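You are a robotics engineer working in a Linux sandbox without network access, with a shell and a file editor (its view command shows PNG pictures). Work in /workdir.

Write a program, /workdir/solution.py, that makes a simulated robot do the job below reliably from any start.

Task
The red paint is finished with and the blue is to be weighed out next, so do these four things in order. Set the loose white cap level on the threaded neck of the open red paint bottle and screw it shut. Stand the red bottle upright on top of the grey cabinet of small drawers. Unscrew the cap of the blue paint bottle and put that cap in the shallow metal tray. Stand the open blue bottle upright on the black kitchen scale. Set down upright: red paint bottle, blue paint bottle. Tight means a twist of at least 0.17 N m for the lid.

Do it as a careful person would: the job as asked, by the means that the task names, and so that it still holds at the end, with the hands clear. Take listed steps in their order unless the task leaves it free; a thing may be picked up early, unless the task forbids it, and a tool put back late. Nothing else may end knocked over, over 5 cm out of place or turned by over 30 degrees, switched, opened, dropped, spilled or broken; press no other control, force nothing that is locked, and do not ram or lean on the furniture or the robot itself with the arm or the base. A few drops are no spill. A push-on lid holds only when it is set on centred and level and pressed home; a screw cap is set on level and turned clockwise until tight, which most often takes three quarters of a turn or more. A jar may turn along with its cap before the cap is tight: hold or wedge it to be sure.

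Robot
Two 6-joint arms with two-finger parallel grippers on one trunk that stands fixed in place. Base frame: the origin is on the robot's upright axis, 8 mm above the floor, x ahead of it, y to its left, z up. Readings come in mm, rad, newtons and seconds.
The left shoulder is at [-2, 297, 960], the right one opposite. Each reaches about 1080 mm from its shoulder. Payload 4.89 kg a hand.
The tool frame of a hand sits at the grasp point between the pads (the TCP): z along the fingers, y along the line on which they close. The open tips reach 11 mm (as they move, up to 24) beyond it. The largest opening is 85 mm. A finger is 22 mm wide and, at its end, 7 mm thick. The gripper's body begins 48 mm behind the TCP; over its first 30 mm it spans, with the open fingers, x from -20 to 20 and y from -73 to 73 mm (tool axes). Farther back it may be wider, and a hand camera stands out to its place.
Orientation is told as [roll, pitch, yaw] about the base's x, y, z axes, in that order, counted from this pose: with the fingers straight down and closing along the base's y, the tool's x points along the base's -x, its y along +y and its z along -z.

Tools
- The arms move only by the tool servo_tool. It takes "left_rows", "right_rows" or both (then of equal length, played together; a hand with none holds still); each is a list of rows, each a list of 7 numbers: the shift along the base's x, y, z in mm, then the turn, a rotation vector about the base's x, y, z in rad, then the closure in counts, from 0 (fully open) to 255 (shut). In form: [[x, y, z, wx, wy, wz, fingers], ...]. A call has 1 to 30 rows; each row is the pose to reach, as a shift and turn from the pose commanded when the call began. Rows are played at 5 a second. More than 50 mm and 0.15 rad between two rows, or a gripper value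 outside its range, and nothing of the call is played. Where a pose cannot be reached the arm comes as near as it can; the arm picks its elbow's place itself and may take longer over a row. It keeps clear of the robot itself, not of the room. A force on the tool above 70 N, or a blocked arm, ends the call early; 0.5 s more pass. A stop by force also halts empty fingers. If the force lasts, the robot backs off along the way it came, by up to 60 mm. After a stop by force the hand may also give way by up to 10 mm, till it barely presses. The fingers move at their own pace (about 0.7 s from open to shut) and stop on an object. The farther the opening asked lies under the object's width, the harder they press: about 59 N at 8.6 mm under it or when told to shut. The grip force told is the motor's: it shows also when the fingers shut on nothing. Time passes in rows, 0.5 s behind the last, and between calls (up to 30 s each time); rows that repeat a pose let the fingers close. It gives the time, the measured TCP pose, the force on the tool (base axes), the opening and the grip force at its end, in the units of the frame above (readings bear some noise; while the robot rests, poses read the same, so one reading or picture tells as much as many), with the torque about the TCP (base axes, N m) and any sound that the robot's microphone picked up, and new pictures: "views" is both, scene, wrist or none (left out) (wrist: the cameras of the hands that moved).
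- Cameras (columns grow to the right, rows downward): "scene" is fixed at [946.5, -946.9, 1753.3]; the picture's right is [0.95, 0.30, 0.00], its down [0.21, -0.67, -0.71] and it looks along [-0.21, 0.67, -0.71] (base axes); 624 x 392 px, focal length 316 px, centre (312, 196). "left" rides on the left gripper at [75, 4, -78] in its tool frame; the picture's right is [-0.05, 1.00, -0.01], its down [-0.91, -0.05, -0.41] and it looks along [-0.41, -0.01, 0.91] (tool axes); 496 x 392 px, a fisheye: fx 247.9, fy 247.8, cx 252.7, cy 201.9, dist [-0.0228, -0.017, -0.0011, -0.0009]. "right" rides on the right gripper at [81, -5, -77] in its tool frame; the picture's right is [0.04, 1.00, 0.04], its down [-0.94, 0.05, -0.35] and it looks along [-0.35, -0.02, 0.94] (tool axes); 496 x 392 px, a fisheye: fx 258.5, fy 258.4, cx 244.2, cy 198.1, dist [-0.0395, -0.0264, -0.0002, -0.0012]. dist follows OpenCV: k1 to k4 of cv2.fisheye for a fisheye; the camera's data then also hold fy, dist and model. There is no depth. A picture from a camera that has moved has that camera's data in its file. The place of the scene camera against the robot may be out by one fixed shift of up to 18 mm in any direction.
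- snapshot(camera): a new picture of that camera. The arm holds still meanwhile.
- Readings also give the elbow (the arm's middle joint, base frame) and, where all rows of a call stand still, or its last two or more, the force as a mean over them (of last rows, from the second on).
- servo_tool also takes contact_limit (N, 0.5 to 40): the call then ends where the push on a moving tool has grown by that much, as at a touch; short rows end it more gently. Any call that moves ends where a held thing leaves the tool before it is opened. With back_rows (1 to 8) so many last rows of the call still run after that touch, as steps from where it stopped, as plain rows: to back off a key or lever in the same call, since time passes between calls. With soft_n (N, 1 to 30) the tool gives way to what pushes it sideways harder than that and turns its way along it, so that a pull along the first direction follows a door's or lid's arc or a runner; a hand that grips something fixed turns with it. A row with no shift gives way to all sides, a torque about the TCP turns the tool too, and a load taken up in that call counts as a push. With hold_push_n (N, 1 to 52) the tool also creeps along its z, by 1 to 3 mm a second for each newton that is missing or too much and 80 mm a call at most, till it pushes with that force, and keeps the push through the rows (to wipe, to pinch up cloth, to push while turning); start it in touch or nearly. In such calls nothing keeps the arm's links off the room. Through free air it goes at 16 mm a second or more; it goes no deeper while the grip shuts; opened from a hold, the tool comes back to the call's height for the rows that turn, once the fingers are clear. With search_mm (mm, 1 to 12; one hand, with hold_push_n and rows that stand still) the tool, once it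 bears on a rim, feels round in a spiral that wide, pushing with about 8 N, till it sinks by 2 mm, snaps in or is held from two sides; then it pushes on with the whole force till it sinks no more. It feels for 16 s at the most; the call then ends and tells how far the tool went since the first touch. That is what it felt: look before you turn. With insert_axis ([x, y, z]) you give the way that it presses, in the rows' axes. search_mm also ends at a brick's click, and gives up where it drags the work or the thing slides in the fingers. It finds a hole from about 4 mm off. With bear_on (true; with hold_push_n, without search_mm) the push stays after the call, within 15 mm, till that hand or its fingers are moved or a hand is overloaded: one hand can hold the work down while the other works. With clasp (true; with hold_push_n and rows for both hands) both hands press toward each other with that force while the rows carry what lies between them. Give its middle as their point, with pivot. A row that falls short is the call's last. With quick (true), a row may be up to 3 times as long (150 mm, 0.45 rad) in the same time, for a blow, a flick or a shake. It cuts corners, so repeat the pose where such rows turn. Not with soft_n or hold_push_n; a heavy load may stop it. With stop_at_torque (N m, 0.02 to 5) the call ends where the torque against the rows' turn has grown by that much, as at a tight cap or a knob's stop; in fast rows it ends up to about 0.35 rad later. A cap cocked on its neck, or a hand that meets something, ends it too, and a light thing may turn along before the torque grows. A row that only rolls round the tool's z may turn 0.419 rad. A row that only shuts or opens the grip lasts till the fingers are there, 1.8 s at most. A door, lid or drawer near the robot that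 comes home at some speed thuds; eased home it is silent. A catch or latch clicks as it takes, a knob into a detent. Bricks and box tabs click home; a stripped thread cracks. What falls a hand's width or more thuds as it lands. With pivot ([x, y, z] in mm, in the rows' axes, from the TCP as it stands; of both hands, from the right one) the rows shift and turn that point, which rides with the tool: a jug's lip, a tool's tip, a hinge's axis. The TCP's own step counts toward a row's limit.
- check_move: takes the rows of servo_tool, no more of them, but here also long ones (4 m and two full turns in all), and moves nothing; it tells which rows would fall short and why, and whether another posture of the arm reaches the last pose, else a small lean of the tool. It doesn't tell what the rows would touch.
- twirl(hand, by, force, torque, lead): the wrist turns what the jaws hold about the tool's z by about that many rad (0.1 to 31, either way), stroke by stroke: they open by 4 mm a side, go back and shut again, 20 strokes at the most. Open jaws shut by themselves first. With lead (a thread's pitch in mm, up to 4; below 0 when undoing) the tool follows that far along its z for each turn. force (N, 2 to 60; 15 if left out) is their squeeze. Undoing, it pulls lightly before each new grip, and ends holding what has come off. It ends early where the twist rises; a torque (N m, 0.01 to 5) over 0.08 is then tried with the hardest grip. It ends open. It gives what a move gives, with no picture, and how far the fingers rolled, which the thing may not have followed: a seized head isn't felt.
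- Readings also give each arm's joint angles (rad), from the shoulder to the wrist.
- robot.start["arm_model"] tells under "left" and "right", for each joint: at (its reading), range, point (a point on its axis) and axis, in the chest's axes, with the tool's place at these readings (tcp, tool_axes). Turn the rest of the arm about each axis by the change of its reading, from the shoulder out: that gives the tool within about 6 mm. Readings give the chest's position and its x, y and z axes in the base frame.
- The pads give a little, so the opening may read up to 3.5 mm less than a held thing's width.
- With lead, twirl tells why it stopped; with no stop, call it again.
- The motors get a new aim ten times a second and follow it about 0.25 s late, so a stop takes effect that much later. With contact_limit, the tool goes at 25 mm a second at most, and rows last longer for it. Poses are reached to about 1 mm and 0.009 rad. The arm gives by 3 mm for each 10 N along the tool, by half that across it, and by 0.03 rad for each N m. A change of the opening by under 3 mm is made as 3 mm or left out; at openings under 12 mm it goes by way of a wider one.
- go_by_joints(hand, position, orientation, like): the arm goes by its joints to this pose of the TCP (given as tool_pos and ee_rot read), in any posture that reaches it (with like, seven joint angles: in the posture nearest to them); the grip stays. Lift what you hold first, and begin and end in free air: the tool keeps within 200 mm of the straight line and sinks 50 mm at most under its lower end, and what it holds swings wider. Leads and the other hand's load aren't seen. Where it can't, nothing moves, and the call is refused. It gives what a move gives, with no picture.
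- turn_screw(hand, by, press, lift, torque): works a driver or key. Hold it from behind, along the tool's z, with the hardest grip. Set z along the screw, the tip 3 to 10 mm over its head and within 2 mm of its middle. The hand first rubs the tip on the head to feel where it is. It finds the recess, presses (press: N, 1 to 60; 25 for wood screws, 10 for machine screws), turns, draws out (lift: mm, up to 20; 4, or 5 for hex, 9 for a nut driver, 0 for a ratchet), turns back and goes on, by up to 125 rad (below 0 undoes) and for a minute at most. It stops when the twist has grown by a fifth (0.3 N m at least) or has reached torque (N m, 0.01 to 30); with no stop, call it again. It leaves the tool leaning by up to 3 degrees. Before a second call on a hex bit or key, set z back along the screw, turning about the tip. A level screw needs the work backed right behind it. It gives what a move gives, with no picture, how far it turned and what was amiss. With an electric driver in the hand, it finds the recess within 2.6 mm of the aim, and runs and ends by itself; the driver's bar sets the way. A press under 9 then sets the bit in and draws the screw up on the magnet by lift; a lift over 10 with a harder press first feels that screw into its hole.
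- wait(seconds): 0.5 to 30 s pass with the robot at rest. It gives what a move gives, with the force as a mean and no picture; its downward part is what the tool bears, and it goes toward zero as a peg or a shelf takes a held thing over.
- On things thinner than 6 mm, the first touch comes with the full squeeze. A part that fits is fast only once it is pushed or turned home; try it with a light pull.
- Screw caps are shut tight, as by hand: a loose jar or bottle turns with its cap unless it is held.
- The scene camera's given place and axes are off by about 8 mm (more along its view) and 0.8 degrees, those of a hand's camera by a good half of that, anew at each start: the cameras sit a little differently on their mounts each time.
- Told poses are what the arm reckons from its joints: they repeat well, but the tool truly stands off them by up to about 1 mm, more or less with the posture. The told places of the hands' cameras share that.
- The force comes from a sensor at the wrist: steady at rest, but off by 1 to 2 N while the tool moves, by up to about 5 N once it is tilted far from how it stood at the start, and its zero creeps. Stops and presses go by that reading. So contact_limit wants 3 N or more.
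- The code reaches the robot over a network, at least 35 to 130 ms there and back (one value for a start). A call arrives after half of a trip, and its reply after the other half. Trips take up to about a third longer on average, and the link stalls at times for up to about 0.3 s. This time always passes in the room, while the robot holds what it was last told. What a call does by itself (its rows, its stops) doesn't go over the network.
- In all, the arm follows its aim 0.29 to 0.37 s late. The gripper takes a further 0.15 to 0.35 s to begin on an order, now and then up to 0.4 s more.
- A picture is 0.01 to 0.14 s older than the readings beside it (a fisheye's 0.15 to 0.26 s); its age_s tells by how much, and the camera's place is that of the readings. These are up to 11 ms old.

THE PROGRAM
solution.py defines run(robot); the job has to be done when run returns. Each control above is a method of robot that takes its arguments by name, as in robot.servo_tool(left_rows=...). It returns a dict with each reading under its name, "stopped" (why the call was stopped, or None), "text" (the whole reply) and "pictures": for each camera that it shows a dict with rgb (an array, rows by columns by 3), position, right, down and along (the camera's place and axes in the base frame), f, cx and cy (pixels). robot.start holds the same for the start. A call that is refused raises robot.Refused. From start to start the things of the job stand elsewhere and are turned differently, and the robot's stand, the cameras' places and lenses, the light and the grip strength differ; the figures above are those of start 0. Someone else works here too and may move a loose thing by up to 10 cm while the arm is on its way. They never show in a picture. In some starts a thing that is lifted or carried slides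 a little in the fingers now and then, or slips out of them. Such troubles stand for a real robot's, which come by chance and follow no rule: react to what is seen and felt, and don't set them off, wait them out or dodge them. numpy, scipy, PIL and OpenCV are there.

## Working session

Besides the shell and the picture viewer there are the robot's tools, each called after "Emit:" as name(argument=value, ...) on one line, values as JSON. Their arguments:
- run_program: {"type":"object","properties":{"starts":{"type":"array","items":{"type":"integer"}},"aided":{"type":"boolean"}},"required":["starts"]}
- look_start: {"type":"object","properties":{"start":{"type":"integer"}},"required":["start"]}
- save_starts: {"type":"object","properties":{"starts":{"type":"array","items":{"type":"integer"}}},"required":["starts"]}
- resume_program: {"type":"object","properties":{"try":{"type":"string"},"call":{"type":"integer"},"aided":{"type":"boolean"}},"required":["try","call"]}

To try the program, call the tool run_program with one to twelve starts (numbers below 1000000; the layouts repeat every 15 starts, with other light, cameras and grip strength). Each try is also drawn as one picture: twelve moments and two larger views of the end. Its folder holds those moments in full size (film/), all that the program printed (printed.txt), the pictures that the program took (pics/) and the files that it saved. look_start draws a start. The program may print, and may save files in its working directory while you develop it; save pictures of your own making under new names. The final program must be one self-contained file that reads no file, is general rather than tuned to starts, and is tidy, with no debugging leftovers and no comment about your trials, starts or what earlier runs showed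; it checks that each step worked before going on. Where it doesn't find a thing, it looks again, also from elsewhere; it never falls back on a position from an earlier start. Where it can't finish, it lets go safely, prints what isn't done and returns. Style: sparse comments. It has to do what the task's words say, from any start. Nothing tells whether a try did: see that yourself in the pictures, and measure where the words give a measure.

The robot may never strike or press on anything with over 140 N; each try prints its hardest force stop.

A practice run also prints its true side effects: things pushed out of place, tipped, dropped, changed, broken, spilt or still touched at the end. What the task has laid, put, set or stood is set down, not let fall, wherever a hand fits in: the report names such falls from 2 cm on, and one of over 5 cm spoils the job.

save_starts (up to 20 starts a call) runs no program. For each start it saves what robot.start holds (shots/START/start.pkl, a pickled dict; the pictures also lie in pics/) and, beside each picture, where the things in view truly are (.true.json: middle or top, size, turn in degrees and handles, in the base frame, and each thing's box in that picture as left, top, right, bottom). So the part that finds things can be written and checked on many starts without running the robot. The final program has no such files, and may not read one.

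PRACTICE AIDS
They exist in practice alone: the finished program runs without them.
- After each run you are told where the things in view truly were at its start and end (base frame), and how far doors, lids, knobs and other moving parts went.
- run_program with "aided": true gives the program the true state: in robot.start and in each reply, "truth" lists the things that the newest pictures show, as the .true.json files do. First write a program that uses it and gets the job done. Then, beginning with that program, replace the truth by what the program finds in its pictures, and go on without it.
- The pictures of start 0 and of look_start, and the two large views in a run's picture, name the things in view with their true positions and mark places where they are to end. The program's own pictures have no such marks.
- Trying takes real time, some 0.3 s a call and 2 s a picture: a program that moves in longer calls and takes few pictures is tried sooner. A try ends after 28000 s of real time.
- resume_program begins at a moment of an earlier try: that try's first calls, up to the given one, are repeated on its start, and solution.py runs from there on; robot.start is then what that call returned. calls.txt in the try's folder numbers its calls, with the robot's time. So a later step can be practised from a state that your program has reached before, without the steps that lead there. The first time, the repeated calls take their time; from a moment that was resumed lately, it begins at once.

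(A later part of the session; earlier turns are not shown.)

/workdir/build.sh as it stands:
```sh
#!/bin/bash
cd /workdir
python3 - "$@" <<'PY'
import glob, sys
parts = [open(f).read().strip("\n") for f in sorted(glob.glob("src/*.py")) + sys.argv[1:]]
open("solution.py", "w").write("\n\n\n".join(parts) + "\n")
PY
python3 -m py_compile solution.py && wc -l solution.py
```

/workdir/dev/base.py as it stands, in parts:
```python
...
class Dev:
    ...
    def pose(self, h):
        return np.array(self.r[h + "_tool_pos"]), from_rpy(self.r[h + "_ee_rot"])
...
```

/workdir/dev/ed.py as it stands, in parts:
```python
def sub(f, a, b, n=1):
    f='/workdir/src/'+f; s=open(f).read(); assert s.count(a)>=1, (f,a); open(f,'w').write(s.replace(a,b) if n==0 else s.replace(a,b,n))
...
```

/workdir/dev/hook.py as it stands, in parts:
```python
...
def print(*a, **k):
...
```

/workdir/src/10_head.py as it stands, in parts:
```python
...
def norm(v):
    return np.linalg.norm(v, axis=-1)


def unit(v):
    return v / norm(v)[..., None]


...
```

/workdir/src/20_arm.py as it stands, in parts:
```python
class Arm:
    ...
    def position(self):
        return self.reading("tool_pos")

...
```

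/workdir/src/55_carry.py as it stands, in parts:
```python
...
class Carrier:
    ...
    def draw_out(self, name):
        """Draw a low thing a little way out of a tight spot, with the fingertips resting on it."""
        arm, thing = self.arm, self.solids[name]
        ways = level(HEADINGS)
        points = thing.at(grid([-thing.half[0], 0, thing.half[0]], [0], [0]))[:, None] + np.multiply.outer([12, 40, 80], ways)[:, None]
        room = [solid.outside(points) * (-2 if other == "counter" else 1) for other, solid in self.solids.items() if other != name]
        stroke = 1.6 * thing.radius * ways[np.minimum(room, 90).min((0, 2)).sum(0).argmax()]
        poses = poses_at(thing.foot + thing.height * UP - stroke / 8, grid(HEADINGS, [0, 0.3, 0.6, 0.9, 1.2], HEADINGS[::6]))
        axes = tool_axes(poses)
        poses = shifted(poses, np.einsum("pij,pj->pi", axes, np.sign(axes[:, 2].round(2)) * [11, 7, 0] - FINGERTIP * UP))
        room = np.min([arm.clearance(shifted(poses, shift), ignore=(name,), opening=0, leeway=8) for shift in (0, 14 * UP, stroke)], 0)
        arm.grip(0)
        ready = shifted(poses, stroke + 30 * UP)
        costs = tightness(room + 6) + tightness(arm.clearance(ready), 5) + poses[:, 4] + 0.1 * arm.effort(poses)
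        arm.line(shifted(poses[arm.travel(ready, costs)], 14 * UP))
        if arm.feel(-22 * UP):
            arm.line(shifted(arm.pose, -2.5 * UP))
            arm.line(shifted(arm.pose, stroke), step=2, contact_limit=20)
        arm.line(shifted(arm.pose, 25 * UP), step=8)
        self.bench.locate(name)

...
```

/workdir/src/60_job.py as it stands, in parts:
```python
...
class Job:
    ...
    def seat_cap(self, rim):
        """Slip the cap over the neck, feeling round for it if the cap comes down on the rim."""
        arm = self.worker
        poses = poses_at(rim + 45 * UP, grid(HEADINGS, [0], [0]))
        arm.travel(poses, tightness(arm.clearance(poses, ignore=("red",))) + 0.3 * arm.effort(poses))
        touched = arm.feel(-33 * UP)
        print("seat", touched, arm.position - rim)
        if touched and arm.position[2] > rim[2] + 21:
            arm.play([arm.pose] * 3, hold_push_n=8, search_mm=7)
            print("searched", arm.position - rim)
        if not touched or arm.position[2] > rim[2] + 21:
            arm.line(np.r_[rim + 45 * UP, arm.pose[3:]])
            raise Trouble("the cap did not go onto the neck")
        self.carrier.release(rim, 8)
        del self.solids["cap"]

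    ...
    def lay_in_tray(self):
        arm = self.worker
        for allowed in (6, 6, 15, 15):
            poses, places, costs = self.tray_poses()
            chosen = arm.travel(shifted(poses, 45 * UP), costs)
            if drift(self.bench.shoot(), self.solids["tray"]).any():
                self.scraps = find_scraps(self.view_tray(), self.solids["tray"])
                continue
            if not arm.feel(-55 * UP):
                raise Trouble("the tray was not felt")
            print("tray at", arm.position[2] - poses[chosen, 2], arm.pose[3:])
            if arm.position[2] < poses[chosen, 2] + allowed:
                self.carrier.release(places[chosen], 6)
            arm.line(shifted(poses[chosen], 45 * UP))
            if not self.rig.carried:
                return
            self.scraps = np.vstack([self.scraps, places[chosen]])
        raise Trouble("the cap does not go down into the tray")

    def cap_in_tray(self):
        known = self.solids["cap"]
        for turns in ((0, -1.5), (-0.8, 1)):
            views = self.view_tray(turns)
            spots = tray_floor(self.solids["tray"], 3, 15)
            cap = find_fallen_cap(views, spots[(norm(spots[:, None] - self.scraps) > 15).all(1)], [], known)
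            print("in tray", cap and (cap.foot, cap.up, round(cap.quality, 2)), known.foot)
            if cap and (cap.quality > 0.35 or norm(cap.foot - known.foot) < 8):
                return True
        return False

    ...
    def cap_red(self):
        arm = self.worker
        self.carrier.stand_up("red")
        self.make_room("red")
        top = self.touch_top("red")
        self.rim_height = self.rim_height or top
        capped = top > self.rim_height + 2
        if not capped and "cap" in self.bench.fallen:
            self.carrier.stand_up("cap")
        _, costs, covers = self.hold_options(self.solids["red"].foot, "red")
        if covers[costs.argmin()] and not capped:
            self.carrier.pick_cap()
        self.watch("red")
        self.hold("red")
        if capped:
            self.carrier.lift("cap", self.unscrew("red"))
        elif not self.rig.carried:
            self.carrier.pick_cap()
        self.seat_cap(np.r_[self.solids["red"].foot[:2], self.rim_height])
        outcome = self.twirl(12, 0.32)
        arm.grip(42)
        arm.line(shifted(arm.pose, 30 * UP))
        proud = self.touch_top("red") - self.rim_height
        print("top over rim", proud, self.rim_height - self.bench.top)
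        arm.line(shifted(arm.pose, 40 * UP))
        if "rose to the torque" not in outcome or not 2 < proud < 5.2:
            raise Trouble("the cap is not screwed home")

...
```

```bash
cd /workdir && for s in 46 47 48; do echo == $s; grep "PRINT" runs/026_start$s/log.txt | cut -c1-130 | tail -9; grep "truth.*lid" runs/026_start$s/log.txt | tail -2 | cut -c1-200;  grep "truth.*tray" runs/026_start$s/log.txt | tail -1 | cut -c1-200; done; cat dev/hook.py; cat dev/drop.py
```

```text
== 46
PRINT DROPPED red [ 672.1   44.8 1209.5]
PRINT shelve_red: the load has slipped out of the fingers
PRINT DROPPED cap [ 828.3 -281.3  924.3]
PRINT uncap_blue: the load has slipped out of the fingers
PRINT tray at 2.8 [0.  0.8 2.6]
PRINT in tray (array([1140.3, -472.7,  804. ]), array([-0., -0., -1.]), np.float64(0.54)) [1135.7 -467.8  804. ]
PRINT DROPPED blue [ 819.6 -276.5  933.7]
PRINT weigh_blue: the load has slipped out of the fingers
PRINT Done.
    truth held lid [ 1. -0. 18.] tilt 137 
    truth lid0 [1140. -473.  813.] tilt 180 
    truth scrap tray [1121. -474.  812.] tilt 0 
== 47
PRINT DROPPED cap [ 528.7 -990.2  879.9]
PRINT uncap_blue: the load has slipped out of the fingers
PRINT tray at 8.6 [4.5 0.  0. ]
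PRINT tray at 6.4 [5.2 0.1 0.5]
PRINT tray at 0.7 [ 6.   0.1 -1. ]
PRINT in tray (array([  555.3, -1007.4,   808.9]), array([-0., -0., -1.]), np.float64(0.43)) [  555.1 -1007.9   808.9]
PRINT DROPPED blue [ 497.2 -716.1  944.9]
PRINT weigh_blue: the load has slipped out of the fingers
PRINT Done.
    truth held lid [ 0.  0. 18.] tilt 172 
    truth lid0 [  555. -1007.   818.] tilt 180 
    truth scrap tray [ 548. -990.  817.] tilt 0 
== 48
PRINT DROPPED red [ 708.2 -209.7  948.9]
PRINT shelve_red: the load has slipped out of the fingers
PRINT DROPPED cap [ 785.8 -264.5  908.6]
PRINT uncap_blue: the load has slipped out of the fingers
PRINT tray at 0.92 [ 6.3  0.3 -1. ]
PRINT in tray (array([1038. , -536. ,  796.9]), array([0., 0., 1.]), np.float64(0.51)) [1039.3 -534.   796.9]
PRINT DROPPED blue [ 868.  -344.   902.9]
PRINT weigh_blue: the load has slipped out of the fingers
PRINT Done.
    truth held lid [-0.  0. 15.] tilt 18 
    truth lid0 [1039. -536.  805.] tilt 0 
    truth scrap tray [1026. -528.  805.] tilt 0 
import traceback as _tb, time as _time, pickle as _pickle, builtins as _builtins
np.set_printoptions(precision=1, suppress=True, linewidth=200)
_call, _LOG = Rig.call, open("log.txt", "w")
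TRUTH, SHOTS = {}, []


def print(*a, **k):
    a = [round(float(x), 2) if isinstance(x, (float, np.floating)) else x for x in a]
    if "file" not in k:
        _builtins.print("PRINT", *a, file=_LOG, flush=True)
        if not (str(a[0]).endswith(":") or ": " in str(a[0]) or a[0] == "Done."):
            return
    _builtins.print(*a, **k)


def _logged(self, tool, **arguments):
    where = [f.name for f in _tb.extract_stack()[:-1] if f.filename.endswith("solution.py")][2:]
    self.count = getattr(self, "count", 0) + 1
    try:
        reply = _call(self, tool, **arguments)
    except Trouble as t:
        print(self.count, tool, "REFUSED", t, file=_LOG, flush=True)
        raise
    hand = arguments.get("hand") or ("left" if "left_rows" in arguments else "right")
    r = self.reply
    a = lambda k: np.array(r[f"{hand}_{k}"])
    extra = {k: v for k, v in arguments.items() if not k.endswith("rows") and k not in ("like", "orientation", "position", "hand", "views", "contact_limit")}
    stop = (reply.get("stopped") or "")
    stop = "touch" if "force on the tool changed" in stop else stop
    print(self.count, f"t{r['time']:.0f}", ">".join(w for w in where if w not in ("play", "follow", "_spot_logged", "spot")), hand[0], len(arguments.get(hand + "_rows", [])), extra or "",
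          a("tool_pos").round().astype(int), "w", a("grip_width"), "gf", int(a("finger_force")), "STOP " + stop if stop else "", file=_LOG)
    text = " | ".join(l for l in reply["text"].split("\n") if l.strip() and not l.startswith(("left_", "right_", "chest", "time", "picture", "left joints allow", "right joints allow", "stopped in row")))
    if text:
        print("    TEXT", text[:400], file=_LOG)
    if not reply.get("stopped") and tool == "servo_tool" and "hold_push_n" not in arguments:
        arm = self.arms[hand]
        goal = arm.aim + arguments[hand + "_rows"][-1][:3]
        if norm(goal - a("tool_pos")) > 2.5:
            print("    SHORT", goal, np.round(a("joint angles"), 2).tolist(), a("ee_rot"), file=_LOG)
    if reply.get("pictures"):
        SHOTS.append(dict(n=self.count, where=where, reply={k: v for k, v in self.reply.items() if k != "arm_model"}, carried=self.carried,
                          solids={k: vars(s).copy() for k, s in self.solids.items()}, mount=_BENCH[0].mount.copy(), pose=self.arms["right"].pose.copy()))
        with open(f"shots{len(SHOTS) // 45 or ''}.pkl", "ab") as f:
            _pickle.dump(SHOTS[-1] if len(SHOTS) > 1 else dict(SHOTS[-1], start=self.robot.start), f)
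    for t in reply.get("truth", []):
        if t["name"] in ("red paint bottle", "blue paint bottle", "lid", "scrap tray", "kitchen scale"):
            c = np.array(t["centre"], float)
            near = norm(c - r["right_tool_pos"]) < 70 and self.carried and t["name"][:3] == {"cap": "lid"}.get(self.carried, self.carried)[:3]
            if t["name"] == "lid" and not near and t["tilt"] < 3 and abs(c[2] - 893) < 20:
                continue
            if near:
                w = self.arms["right"]
                v = ((c - w.position) @ w.axes).round()
                key, state = "held " + t["name"], (v, t["tilt"])
            else:
                key, state = t["name"] + (str(int(c[2] > 1000)) if t["name"] == "lid" else ""), (c, t["tilt"])
            old = TRUTH.get(key)
            if old is None or norm(old[0] - state[0]) > 2.5 or abs(old[1] - state[1]) > 2:
                TRUTH[key] = state
                print("    truth", key, state[0], "tilt", state[1], "JUMP %d" % norm(old[0] - state[0]) if old and not near and norm(old[0] - state[0]) > 12 and norm(c - r["right_tool_pos"]) > 60 else "", file=_LOG)
    _LOG.flush()
    return reply


Rig.call = _logged
_spot, _init, _BENCH = Bench.spot, Bench.__init__, []


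def _init_logged(self, rig):
    _init(self, rig)
    _BENCH.append(self)


def _spot_logged(self, name, views, middle=None):
    ok = _spot(self, name, views, middle)
    s = self.solids.get(name)
    print("    spot", name, ok, s.foot if s else "", " ".join(f"{k}:{b.foot.round().astype(int)[:2]}h{b.hue:.0f}{'c' if b.capped else 'o'}{b.quality:.2f}" for k, b in self.bottles().items()) if name == "bottles" else round(getattr(s, "quality", 0), 2), file=_LOG, flush=True)
    return ok


Bench.spot, Bench.__init__ = _spot_logged, _init_logged
import os as _os, json as _json
_play = Arm.play
_PLAN = {}


def _dropping(self, poses, **options):
    """Dev only: let go of the load on the way, by plan."""
    rig = self.rig
    if not _PLAN:
        key = int(abs(rig.robot.start["right_tool_pos"][0]) * 10)
        _PLAN.update(rng=np.random.default_rng(key), left=[tuple(x) for x in DROPS])
    where = [f.name for f in _tb.extract_stack()]
    for step, name in _PLAN["left"]:
        if self.load.size and rig.carried == name and step in where and "travel" in where and len(poses) > 4 and "tip_up" not in where:
            _PLAN["left"].remove((step, name))
            poses = np.array(poses)[:_PLAN["rng"].integers(4, len(poses) + 1)]
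            axes = tool_axes(poses)
            closure = np.full((len(poses), 1), 255 * (1 - self.opening / FULL_OPENING))
            closure[-4:] -= 45
            rows = np.hstack([poses[:, :3] - self.aim, Rotation.from_matrix(axes @ self.aim_axes.T).as_rotvec(), closure])
            rig.call("servo_tool", right_rows=rows.tolist())
            self.pose, self.aim, self.aim_axes = poses[-1], poses[-1, :3], axes[-1]
            print("DROPPED", name, self.pose[:3])
            return _play(self, [self.pose])
    return _play(self, poses, **options)


Arm.play = _dropping
DROPS = [("shelve_red", "red"), ("uncap_blue", "cap"), ("weigh_blue", "blue")]
```

```bash
cd /workdir && ./ev 026_start45 | tail -50
```

```text
379 pick_cap>pick>draw_out>loc spot cap True [1100. -339.3 793.6] 0.47
385 truth lid0 [1117. -349. 800.] tilt 0 
394 pick_cap>pick>draw_out>loc spot cap True [1116.6 -348.9 793.6] 0.49
400 truth lid0 [1104. -336. 800.] tilt 0 
410 pick_cap>pick>draw_out>loc spot cap True [1103.1 -334.2 793.6] 0.44
416 truth lid0 [1120. -345. 800.] tilt 0 
425 pick_cap>pick>draw_out>loc spot cap True [1119.8 -343.8 793.6] 0.5
430 truth lid0 [1109. -356. 801.] tilt 0 
439 pick_cap>pick>draw_out>loc spot cap True [1108.3 -354.8 793.6] 0.47
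440 PRINT uncap_blue: the right hand has no clear way
448 overview>look_at>shoot>_dr spot cap True [1109.8 -355.7 793.6] 0.31
455 search>look_at>shoot>_drop spot cap True [1108.3 -354.8 793.6] 0.48
466 truth lid0 [1100. -340. 800.] tilt 0 
476 pick_cap>pick>draw_out>loc spot cap True [1098.7 -338.7 793.6] 0.46
482 truth lid0 [1116. -349. 800.] tilt 0 
492 pick_cap>pick>draw_out>loc spot cap True [1115.7 -348.4 793.6] 0.5
498 truth lid0 [1103. -336. 800.] tilt 0 
508 pick_cap>pick>draw_out>loc spot cap True [1102.1 -334.4 793.6] 0.47
514 truth lid0 [1120. -344. 800.] tilt 0 
524 pick_cap>pick>draw_out>loc spot cap True [1119.1 -342.7 793.6] 0.5
529 truth lid0 [1108. -356. 801.] tilt 0 
538 pick_cap>pick>draw_out>loc spot cap True [1106.6 -355.1 793.6] 0.46
543 truth lid0 [1098. -340. 800.] tilt 0 
551 pick_cap>pick>draw_out>loc spot cap True [1097.2 -338.7 793.6] 0.48
557 truth lid0 [1114. -349. 800.] tilt 0 
567 pick_cap>pick>draw_out>loc spot cap True [1113.4 -347.4 793.6] 0.49
573 truth lid0 [1101. -335. 800.] tilt 0 
582 pick_cap>pick>draw_out>loc spot cap True [1100.2 -333.1 793.6] 0.46
583 PRINT uncap_blue: the right hand has no clear way
591 overview>look_at>shoot>_dr spot cap True [1101.7 -334.2 793.6] 0.29
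598 search>look_at>shoot>_drop spot cap True [1100.2 -333.1 793.6] 0.5
609 truth lid0 [1117. -344. 801.] tilt 0 
618 pick_cap>pick>draw_out>loc spot cap True [1117. -342.9 793.6] 0.5
623 truth lid0 [1105. -355. 801.] tilt 0 
632 pick_cap>pick>draw_out>loc spot cap True [1105.1 -354. 793.6] 0.46
637 truth lid0 [1096. -339. 800.] tilt 0 
646 pick_cap>pick>draw_out>loc spot cap True [1095.3 -337.2 793.6] 0.48
652 truth lid0 [1112. -347. 800.] tilt 0 
662 pick_cap>pick>draw_out>loc spot cap True [1112.3 -346.3 793.6] 0.5
668 truth lid0 [1100. -334. 800.] tilt 0 
678 pick_cap>pick>draw_out>loc spot cap True [1098.7 -332.1 793.6] 0.47
684 truth lid0 [1115. -342. 800.] tilt 0 
694 pick_cap>pick>draw_out>loc spot cap True [1115.5 -341.6 793.6] 0.5
699 truth lid0 [1104. -354. 801.] tilt 0 
707 pick_cap>pick>draw_out>loc spot cap True [1104.2 -352.5 793.6] 0.51
712 truth lid0 [1095. -337. 800.] tilt 0 
721 pick_cap>pick>draw_out>loc spot cap True [1094.9 -335.7 793.6] 0.47
722 PRINT uncap_blue: the right hand has no clear way
730 overview>look_at>shoot>_dr spot cap True [1096.4 -337. 793.6] 0.31
730 PRINT Not done: putting the blue bottle's cap in the tray; standing the blue bottle on the scale
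```

```bash
cd /workdir && cat src/10_head.py && cat dev/ed.py
```

```text
"""Cap the red paint and stand it on the cabinet; uncap the blue paint and stand it on the scale.

One hand fetches, carries and turns; the other holds each bottle on the counter meanwhile.
A pose is [x, y, z, heading, lean, roll]: the fingers lean from straight down toward the
heading, and at roll 0 the hand's camera trails behind them. Units are mm, rad, N and N m.
"""
from dataclasses import dataclass, field, replace
from itertools import product

import cv2
import numpy as np
from scipy.optimize import least_squares, minimize
from scipy.sparse import coo_matrix, csgraph
from scipy.spatial.transform import Rotation

UP = np.array([0.0, 0.0, 1.0])
DOWN = np.diag([-1.0, 1.0, -1.0])
FULL_OPENING, FINGERTIP = 85.3, 23.5
NO_LOAD = np.zeros((0, 4))
NOBODY = (np.zeros((0, 3)), np.zeros(0))
HEADINGS = np.arange(-12, 12) * np.pi / 12


class Trouble(Exception):
    """A step did not work out."""


def norm(v):
    return np.linalg.norm(v, axis=-1)


def unit(v):
    return v / norm(v)[..., None]


def wrap(angle):
    return angle - 2 * np.pi * np.round(angle / (2 * np.pi))


def level(angle):
    """Horizontal unit vectors."""
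    return np.stack([np.cos(angle), np.sin(angle), np.zeros_like(angle)], -1)


def bearing(vector):
    return np.arctan2(vector[..., 1], vector[..., 0])


def grid(*axes):
    return np.array(list(product(*axes)), float)


def joined(options):
    return [np.concatenate(part) for part in zip(*options)]


def tool_axes(pose):
    return Rotation.from_euler("ZYZ", np.asarray(pose)[..., 3:] * [1, -1, 1]).as_matrix() @ DOWN


def shifted(pose, shift):
    moved = np.array(pose, float)
    moved[..., :3] += shift
    return moved


def backed(pose, distance):
    return shifted(pose, -distance * tool_axes(pose)[..., 2])


def change(start, end):
    """The shortest change from one pose to another."""
    difference = end - start
    difference[..., 3:] = wrap(difference[..., 3:])
    return difference


def span(difference):
    """The size of a change of pose, as a length."""
    heading, lean, roll = np.moveaxis(difference[..., 3:], -1, 0)
    return np.maximum(norm(difference[..., :3]), 280 * np.hypot(np.abs(heading) + np.abs(roll), lean))


def poses_at(point, angles):
    return np.hstack([np.broadcast_to(point, (len(angles), 3)), angles])


def tightness(room, wanted=20):
    """The cost of having only this much room."""
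    return np.where(room > 0, 3 * np.maximum(0, 1 - room / wanted) ** 2, 1000)


def tip_reach(opening):
    return 24.0 - 13.0 * (opening / FULL_OPENING) ** 3


@dataclass(eq=False)
class Solid:
    """An upright box or cylinder, given by the middle of its foot; a hollow one is only its wall."""
    foot: np.ndarray
    height: float
    half: tuple = (0.0, 0.0)
    yaw: float = 0.0
    radius: float = 0.0
    margin: float = 8.0
    hollow: bool = False

    @property
    def axes(self):
        return np.array([level(self.yaw), level(self.yaw + np.pi / 2), UP])

    def at(self, local):
        return self.foot + np.asarray(local) @ self.axes

    def local(self, points):
        return (points - self.foot) @ self.axes.T

    def outside(self, points):
        """Signed distance from the outline as seen from above."""
        d = np.abs(self.local(points)[..., :2]) - self.half
        return norm(np.maximum(d, 0)) + np.minimum(d.max(-1), 0) - self.radius

    def distance(self, points):
        side = np.abs(self.outside(points)) if self.hollow else self.outside(points)
        rise = np.abs(points[..., 2] - self.foot[2] - self.height / 2) - self.height / 2
        return np.hypot(np.maximum(side, 0), np.maximum(rise, 0)) + np.minimum(np.maximum(side, rise), 0)
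def sub(f, a, b, n=1):
    f='/workdir/src/'+f; s=open(f).read(); assert s.count(a)>=1, (f,a); open(f,'w').write(s.replace(a,b) if n==0 else s.replace(a,b,n))
def cut(f, a, b, new):
    f='/workdir/src/'+f; s=open(f).read(); i=s.index(a); j=s.index(b,i) if b else len(s); open(f,'w').write(s[:i]+new+s[j:])
```

```bash
cd /workdir && cat src/50_bench.py
```

```text
class Bench:
    """What is known of the workplace, and the looking that finds it out."""
    HUES = {"red": 0, "blue": -132}

    def __init__(self, rig):
        self.rig, self.solids, self.arm = rig, rig.solids, rig.arms["right"]
        self.mount = np.zeros(6)
        self.fallen = set()

    def views(self):
        pictures = self.rig.reply["pictures"].items()
        return [View(picture, self.rig.bodies(), self.mount if name == "right" else np.zeros(6)) for name, picture in pictures]

    def shoot(self):
        self.arm.play([self.arm.pose], views="wrist")
        view = self.views()[0]
        view.balance(self.feet(15, clear_of=("scale", "tray")))
        return view

    def feet(self, step, middle=None, reach=150, clear_of=()):
        """A lattice over all that a thing may stand on."""
        counter = self.solids["counter"]
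        feet = counter.at(grid(*[np.arange(8 - half, half - 8, step) for half in COUNTER], [counter.height]))
        if middle is not None:
            feet = feet[norm((feet - middle)[:, :2]) < reach]
        for name in self.solids.keys() & set(clear_of):
            feet = feet[self.solids[name].outside(feet) > 8]
        for name in self.solids.keys() & {"scale", "cabinet"}:
            feet[self.solids[name].outside(feet) < 0, 2] += self.solids[name].height
        return feet

    def bottles(self):
        return {name: solid for name, solid in self.solids.items() if isinstance(solid, Round) and name not in ("cap", self.rig.carried)}

    def free_spots(self, name, room=45):
        """Free places on the counter, those nearest to the named thing first."""
        feet = self.feet(25)
        feet = feet[self.solids["counter"].outside(feet) < -60]
        for other, solid in self.solids.items():
            if other not in (name, "counter"):
                feet = feet[solid.outside(feet) > room]
        return feet[np.argsort(norm(feet - self.solids[name].foot))]

    def touch(self, points, doubt, ignore=()):
        """Feel for the surface at one of these points with shut fingers; returns its height."""
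        arm = self.arm
        poses = np.vstack([poses_at(point + (FINGERTIP + doubt) * UP, grid(HEADINGS, [0], [0])) for point in points])
        arm.grip(0)
        arm.travel(poses, tightness(arm.clearance(poses, ignore=("counter", *ignore))) + 0.3 * arm.effort(poses))
        if not arm.feel(-2 * doubt * UP):
            raise Trouble("nothing was felt under the fingers")
        height = arm.position[2] - FINGERTIP
        arm.line(shifted(arm.pose, 15 * UP))
        return height

    def look_at(self, point, distance, heading=None, slant=0.0, ignore=()):
        """Take a picture from the best place with a clear sight of the point."""
        arm = self.arm
        poses = poses_at(point, grid(HEADINGS, [-0.3, 0, 0.25, 0.5, 0.75], [0]))
        poses = np.vstack([shifted(poses, -tool_axes(poses) @ (arm.camera + distance * sight)) for sight in (arm.gaze, UP)])
        sights = poses[:, :3] + tool_axes(poses) @ arm.camera - point
        lines = point + np.linspace(0.1, 1, 12)[:, None, None] * sights
        gaps = [solid.distance(lines) for name, solid in self.solids.items() if name not in ignore and solid.height > 30]
        gaps += [norm(lines - centre) - radius for centre, radius in zip(*self.rig.partner(arm).body())]
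        costs = tightness(arm.clearance(poses), 40) + np.clip(1 - np.min(gaps, (0, 1)) / 18, 0, 3) * 2
        costs += 2 * np.abs(np.arccos(np.clip(sights[:, 2] / distance, -1, 1)) - slant) + 0.1 * arm.effort(poses)
        if heading is not None:
            costs += 0.7 * np.abs(wrap(poses[:, 3] - heading))
        arm.travel(poses, costs)
        return self.shoot()

    def furnish(self, views, place, margin):
        cabinet = Solid(place[:3], CABINET_HEIGHT, np.add(CABINET, 5), place[3], margin=margin)
        top = find_counter(views, cabinet)
        counter = Solid(top[:3] - COUNTER_HEIGHT * UP, COUNTER_HEIGHT, COUNTER, top[3], margin=0)
        wall = Solid(counter.at([0, COUNTER[1] + 500, 0]), 3000, (3000, 500), counter.yaw, margin=margin + 15)
        self.solids.update(cabinet=cabinet, counter=counter, wall=wall)

    def find_furniture(self):
        """A first idea of the cabinet, the counter and the wall, from afar."""
        places = grid(np.arange(250, 1100, 24), np.arange(-900, 900, 24), [COUNTER_HEIGHT], np.arange(-np.pi, np.pi, 0.11))
        ahead = (places[:, :2] * level(places[:, 3] + np.pi / 2)[:, :2]).sum(-1)
        places = places[(ahead > 400) & (norm(places[:, :2]) < 1100)]
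        views = self.views()
        place, score = find_cabinet(views, places)
        for heading, enough in ((-0.5, 0.18), (0.5, 0.14)):
            if score < enough:
                self.arm.travel(np.r_[self.arm.pose[:3], heading, 0.4, 0])
                self.arm.play([self.arm.pose], views="wrist")
                views += self.views()
                place, score = find_cabinet(views, places)
        if score < 0.11:
            raise Trouble("the cabinet is not to be seen")
        self.furnish(views, place, 45)

    def overview(self, turn=0.0, close=False):
        counter = self.solids["counter"]
        stops, distance = (np.linspace(-400, 400, 6), 300) if close else ((-310, 10, 330), 450)
        return [self.look_at(counter.at([u, -105, counter.height]), distance, counter.yaw + np.pi / 2 + turn) for u in stops]

    def explore(self):
        """Measure the furniture from close by, find the things on it, and calibrate the hand's camera."""
        views, cabinet = self.overview(), self.solids["cabinet"]
        feet = cabinet.at(grid(np.arange(-200, 201, 20), np.arange(-60, 61, 20), [0]))
        place, score = find_cabinet(views[:2], np.c_[feet, np.full(len(feet), cabinet.yaw)])
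        if score < 0.15:
            raise Trouble("the cabinet is not where it seemed to be")
        self.furnish(views, place, 10)
        self.take_stock(views, "cap")
        place[2] = self.calibrate()
        self.furnish(views, climb(cabinet_score(views[:2], 25, 1.2), place, (3, 3, 0, 0.01))[0], 10)
        self.take_stock(views)
        for name in ("scale", "tray", "red", "blue"):
            if name not in self.solids:
                self.locate(name, 380)

    def calibrate(self):
        """Correct the camera's mount from sightings of the loose cap and a touch beside it; returns the counter's height."""
        facing = self.solids["counter"].yaw + np.pi / 2
        self.locate("cap")
        spots = self.free_spots("cap")
        height = self.touch(spots[self.solids["cap"].outside(spots) > 35][:5], 35)
        for name in self.solids.keys() - {"shelf", "mast", "counter"}:
            self.solids[name].foot[2] += height - self.top
        self.solids["counter"].foot[2] = height - COUNTER_HEIGHT
        for _ in range(3):
            sightings = []
            for turn, slant, distance in ((-1.4, 0, 280), (0, 0.7, 250), (1.4, 0, 280), (0.3, 0.3, 220)):
                view = self.locate("cap", distance, facing + turn, slant)
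                sightings.append((view, view.project(self.solids["cap"].foot + 14 * UP)))
            foot = self.solids["cap"].foot

            def misses(unknowns):
                self.mount[:] = unknowns[3:]
                pixels = [view.project(foot + unknowns[:3] + 14 * UP) - pixel for view, pixel in sightings]
                return np.r_[np.ravel(pixels) / 0.35, unknowns[2] / 0.7, self.mount[:3] / 2.5, self.mount[3:] / 0.005]

            fit = least_squares(misses, np.zeros(9), x_scale=[1] * 6 + [0.002] * 3)
            if norm(misses(fit.x)) < 7:
                foot[:2] += fit.x[:2]
                return height
            self.mount[:] = 0
        raise Trouble("the sightings of the cap do not agree")

    def take_stock(self, views, *extra):
        for name in ("scale", "tray", "bottles", *extra):
            self.spot(name, views)

    def spot(self, name, views, middle=None):
        """Look for a thing in these views, near the middle if there is one; True if it is there."""
        if name == "scale":
            found = find_scale(views, self.feet(10, middle, clear_of=("cabinet",)) * [1, 1, 0] + self.top * UP)
        elif name == "tray":
            found = find_tray(views, self.feet(8, middle, clear_of=("cabinet", "scale")))
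        elif name == "cap":
            found = self.cap_in(views, self.feet(4, middle, clear_of=("cabinet", "tray", *self.bottles())))
        else:
            return name in self.enter(self.bottles_in(views, self.feet(4, middle, clear_of=("tray",))), name)
        if found:
            self.solids[name] = found
        return bool(found)

    @property
    def top(self):
        return self.solids["counter"].foot[2] + COUNTER_HEIGHT

    def cap_in(self, views, feet):
        cabinet, bottles = self.solids["cabinet"], self.bottles().values()
        if "cap" not in self.fallen:
            bottles = [replace(bottle, radius=22, height=bottle.height + 4) for bottle in bottles]
            return find_cap(views, feet[feet[:, 2] < self.top + 1], [cabinet, *bottles])
        scale = self.solids["scale"]
        display = replace(scale, foot=scale.at(DISPLAY_AT), half=np.add(DISPLAY, 9))
        feet = feet[(display.outside(feet) > 0) & (self.solids["counter"].outside(feet) < -20)]
        return find_fallen_cap(views, feet, [cabinet, *bottles], self.solids["cap"])

    def bottles_in(self, views, feet):
        tall = [self.solids["cabinet"]]
        found = find_bottles(views, feet, tall)
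        for name in self.fallen & self.bottles().keys():
            lying = find_lying_bottle(views, feet, tall, self.solids[name])
            rivals = [other for other in found if lying.outside(other.foot) < 70 and (other.quality < 0.8 or other.unlike(lying) < 1)]
            if lying.quality > max([0.76] + [rival.quality for rival in rivals]):
                found = [lying] + [other for other in found if other not in rivals]
        return found

    def enter(self, found, sought):
        """Match bottles to those already known; returns the names of those seen."""
        pairs = []
        for (name, old), new in product(self.bottles().items(), found):
            apart = norm(new.foot - old.foot)
            pairs.append((new.unlike(old) * min(1, 0.3 + apart / 50) + apart / 400, name, new))
        pairs += [(0.9 + abs(new.hue - hue) / 50, name, new) for (name, hue), new in product(self.HUES.items(), found)
                  if name not in self.solids and new.capped == (name == "blue")]
        names = {}
        for cost, name, new in sorted(pairs, key=lambda pair: pair[0]):
            if cost < 1.35 and new not in names and name not in names.values():
                names[new] = name
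        for new in found:
            name = names.get(new, f"bottle {len(self.solids)}")
            if sought in (name, "bottles") or new.quality > 0.85:
                self.solids[name] = new
        return names.values()

    def locate(self, name, *how):
        view = self.search(name, *how)
        if not view:
            raise Trouble(f"{name}: not to be found")
        return view

    def search(self, name, distance=260, heading=None, slant=0.2):
        """Look for a thing afresh from close by, then wider; returns the view that shows it, or None."""
        misses = 0
        for _ in range(8):
            known = self.solids.get(name)
            if known and misses % 3 < 2:
                point, views = known.foot + known.height / 2 * UP, []
                for turn in range(3 if name in self.fallen else 1):
                    heading = self.arm.pose[3] + 1.4 if turn or misses else heading
                    views.append(self.look_at(point, distance + 120 * (misses % 3), heading, slant + 0.25 * turn, (name,)))
                if not self.spot(name, views, known.foot):
                    misses += 1
                elif norm(self.solids[name].foot - known.foot) < 30:
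                    return views[-1]
            else:
                if misses > 3:
                    self.fallen.add(name)
                self.take_stock(self.overview((0.7, -0.7, 0)[misses // 3 % 3], close=3 <= misses < 6), *{name} & {"cap"})
                misses += 3 - misses % 3
        return None
```

```bash
cd /workdir && python3 - <<'E'
import sys; sys.path.insert(0,'dev')
from ed import *
sub('55_carry.py','''        stroke = 1.6 * thing.radius * ways[np.minimum(room, 90).min((0, 2)).sum(0).argmax()]
''','''        inward = ways @ unit(arm.base - thing.foot) * max(0, norm(arm.base - thing.foot) - 850) / 2
        stroke = 1.6 * thing.radius * ways[(np.minimum(room, 90).min((0, 2)).sum(0) + inward).argmax()]
''')
sub('55_carry.py','Draw a low thing a little way out of a tight spot,','Draw a low thing a little way out of a tight or far spot,')
sub('60_job.py','''        print("seat", touched, arm.position - rim)
''','')
sub('60_job.py','''            print("searched", arm.position - rim)
''','')
sub('60_job.py','''            print("tray at", arm.position[2] - poses[chosen, 2], arm.pose[3:])
''','')
sub('60_job.py','''            print("in tray", cap and (cap.foot, cap.up, round(cap.quality, 2)), known.foot)
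''','')
sub('60_job.py','''        print("top over rim", proud, self.rim_height - self.bench.top)
''','')
E
grep -n "print" src/*.py
./build.sh dev/hook.py
```

```text
src/60_job.py:252:            print("In doubt: the cap was set down in the tray, but does not show there")
src/60_job.py:286:                print(f"{step.__name__}: {trouble}")
src/60_job.py:292:                    print(f"recovering: {trouble}")
src/60_job.py:305:            print("Not done:", "; ".join(text for _, text in steps[i:]))
src/60_job.py:307:    print("Done.")
1755 solution.py
```

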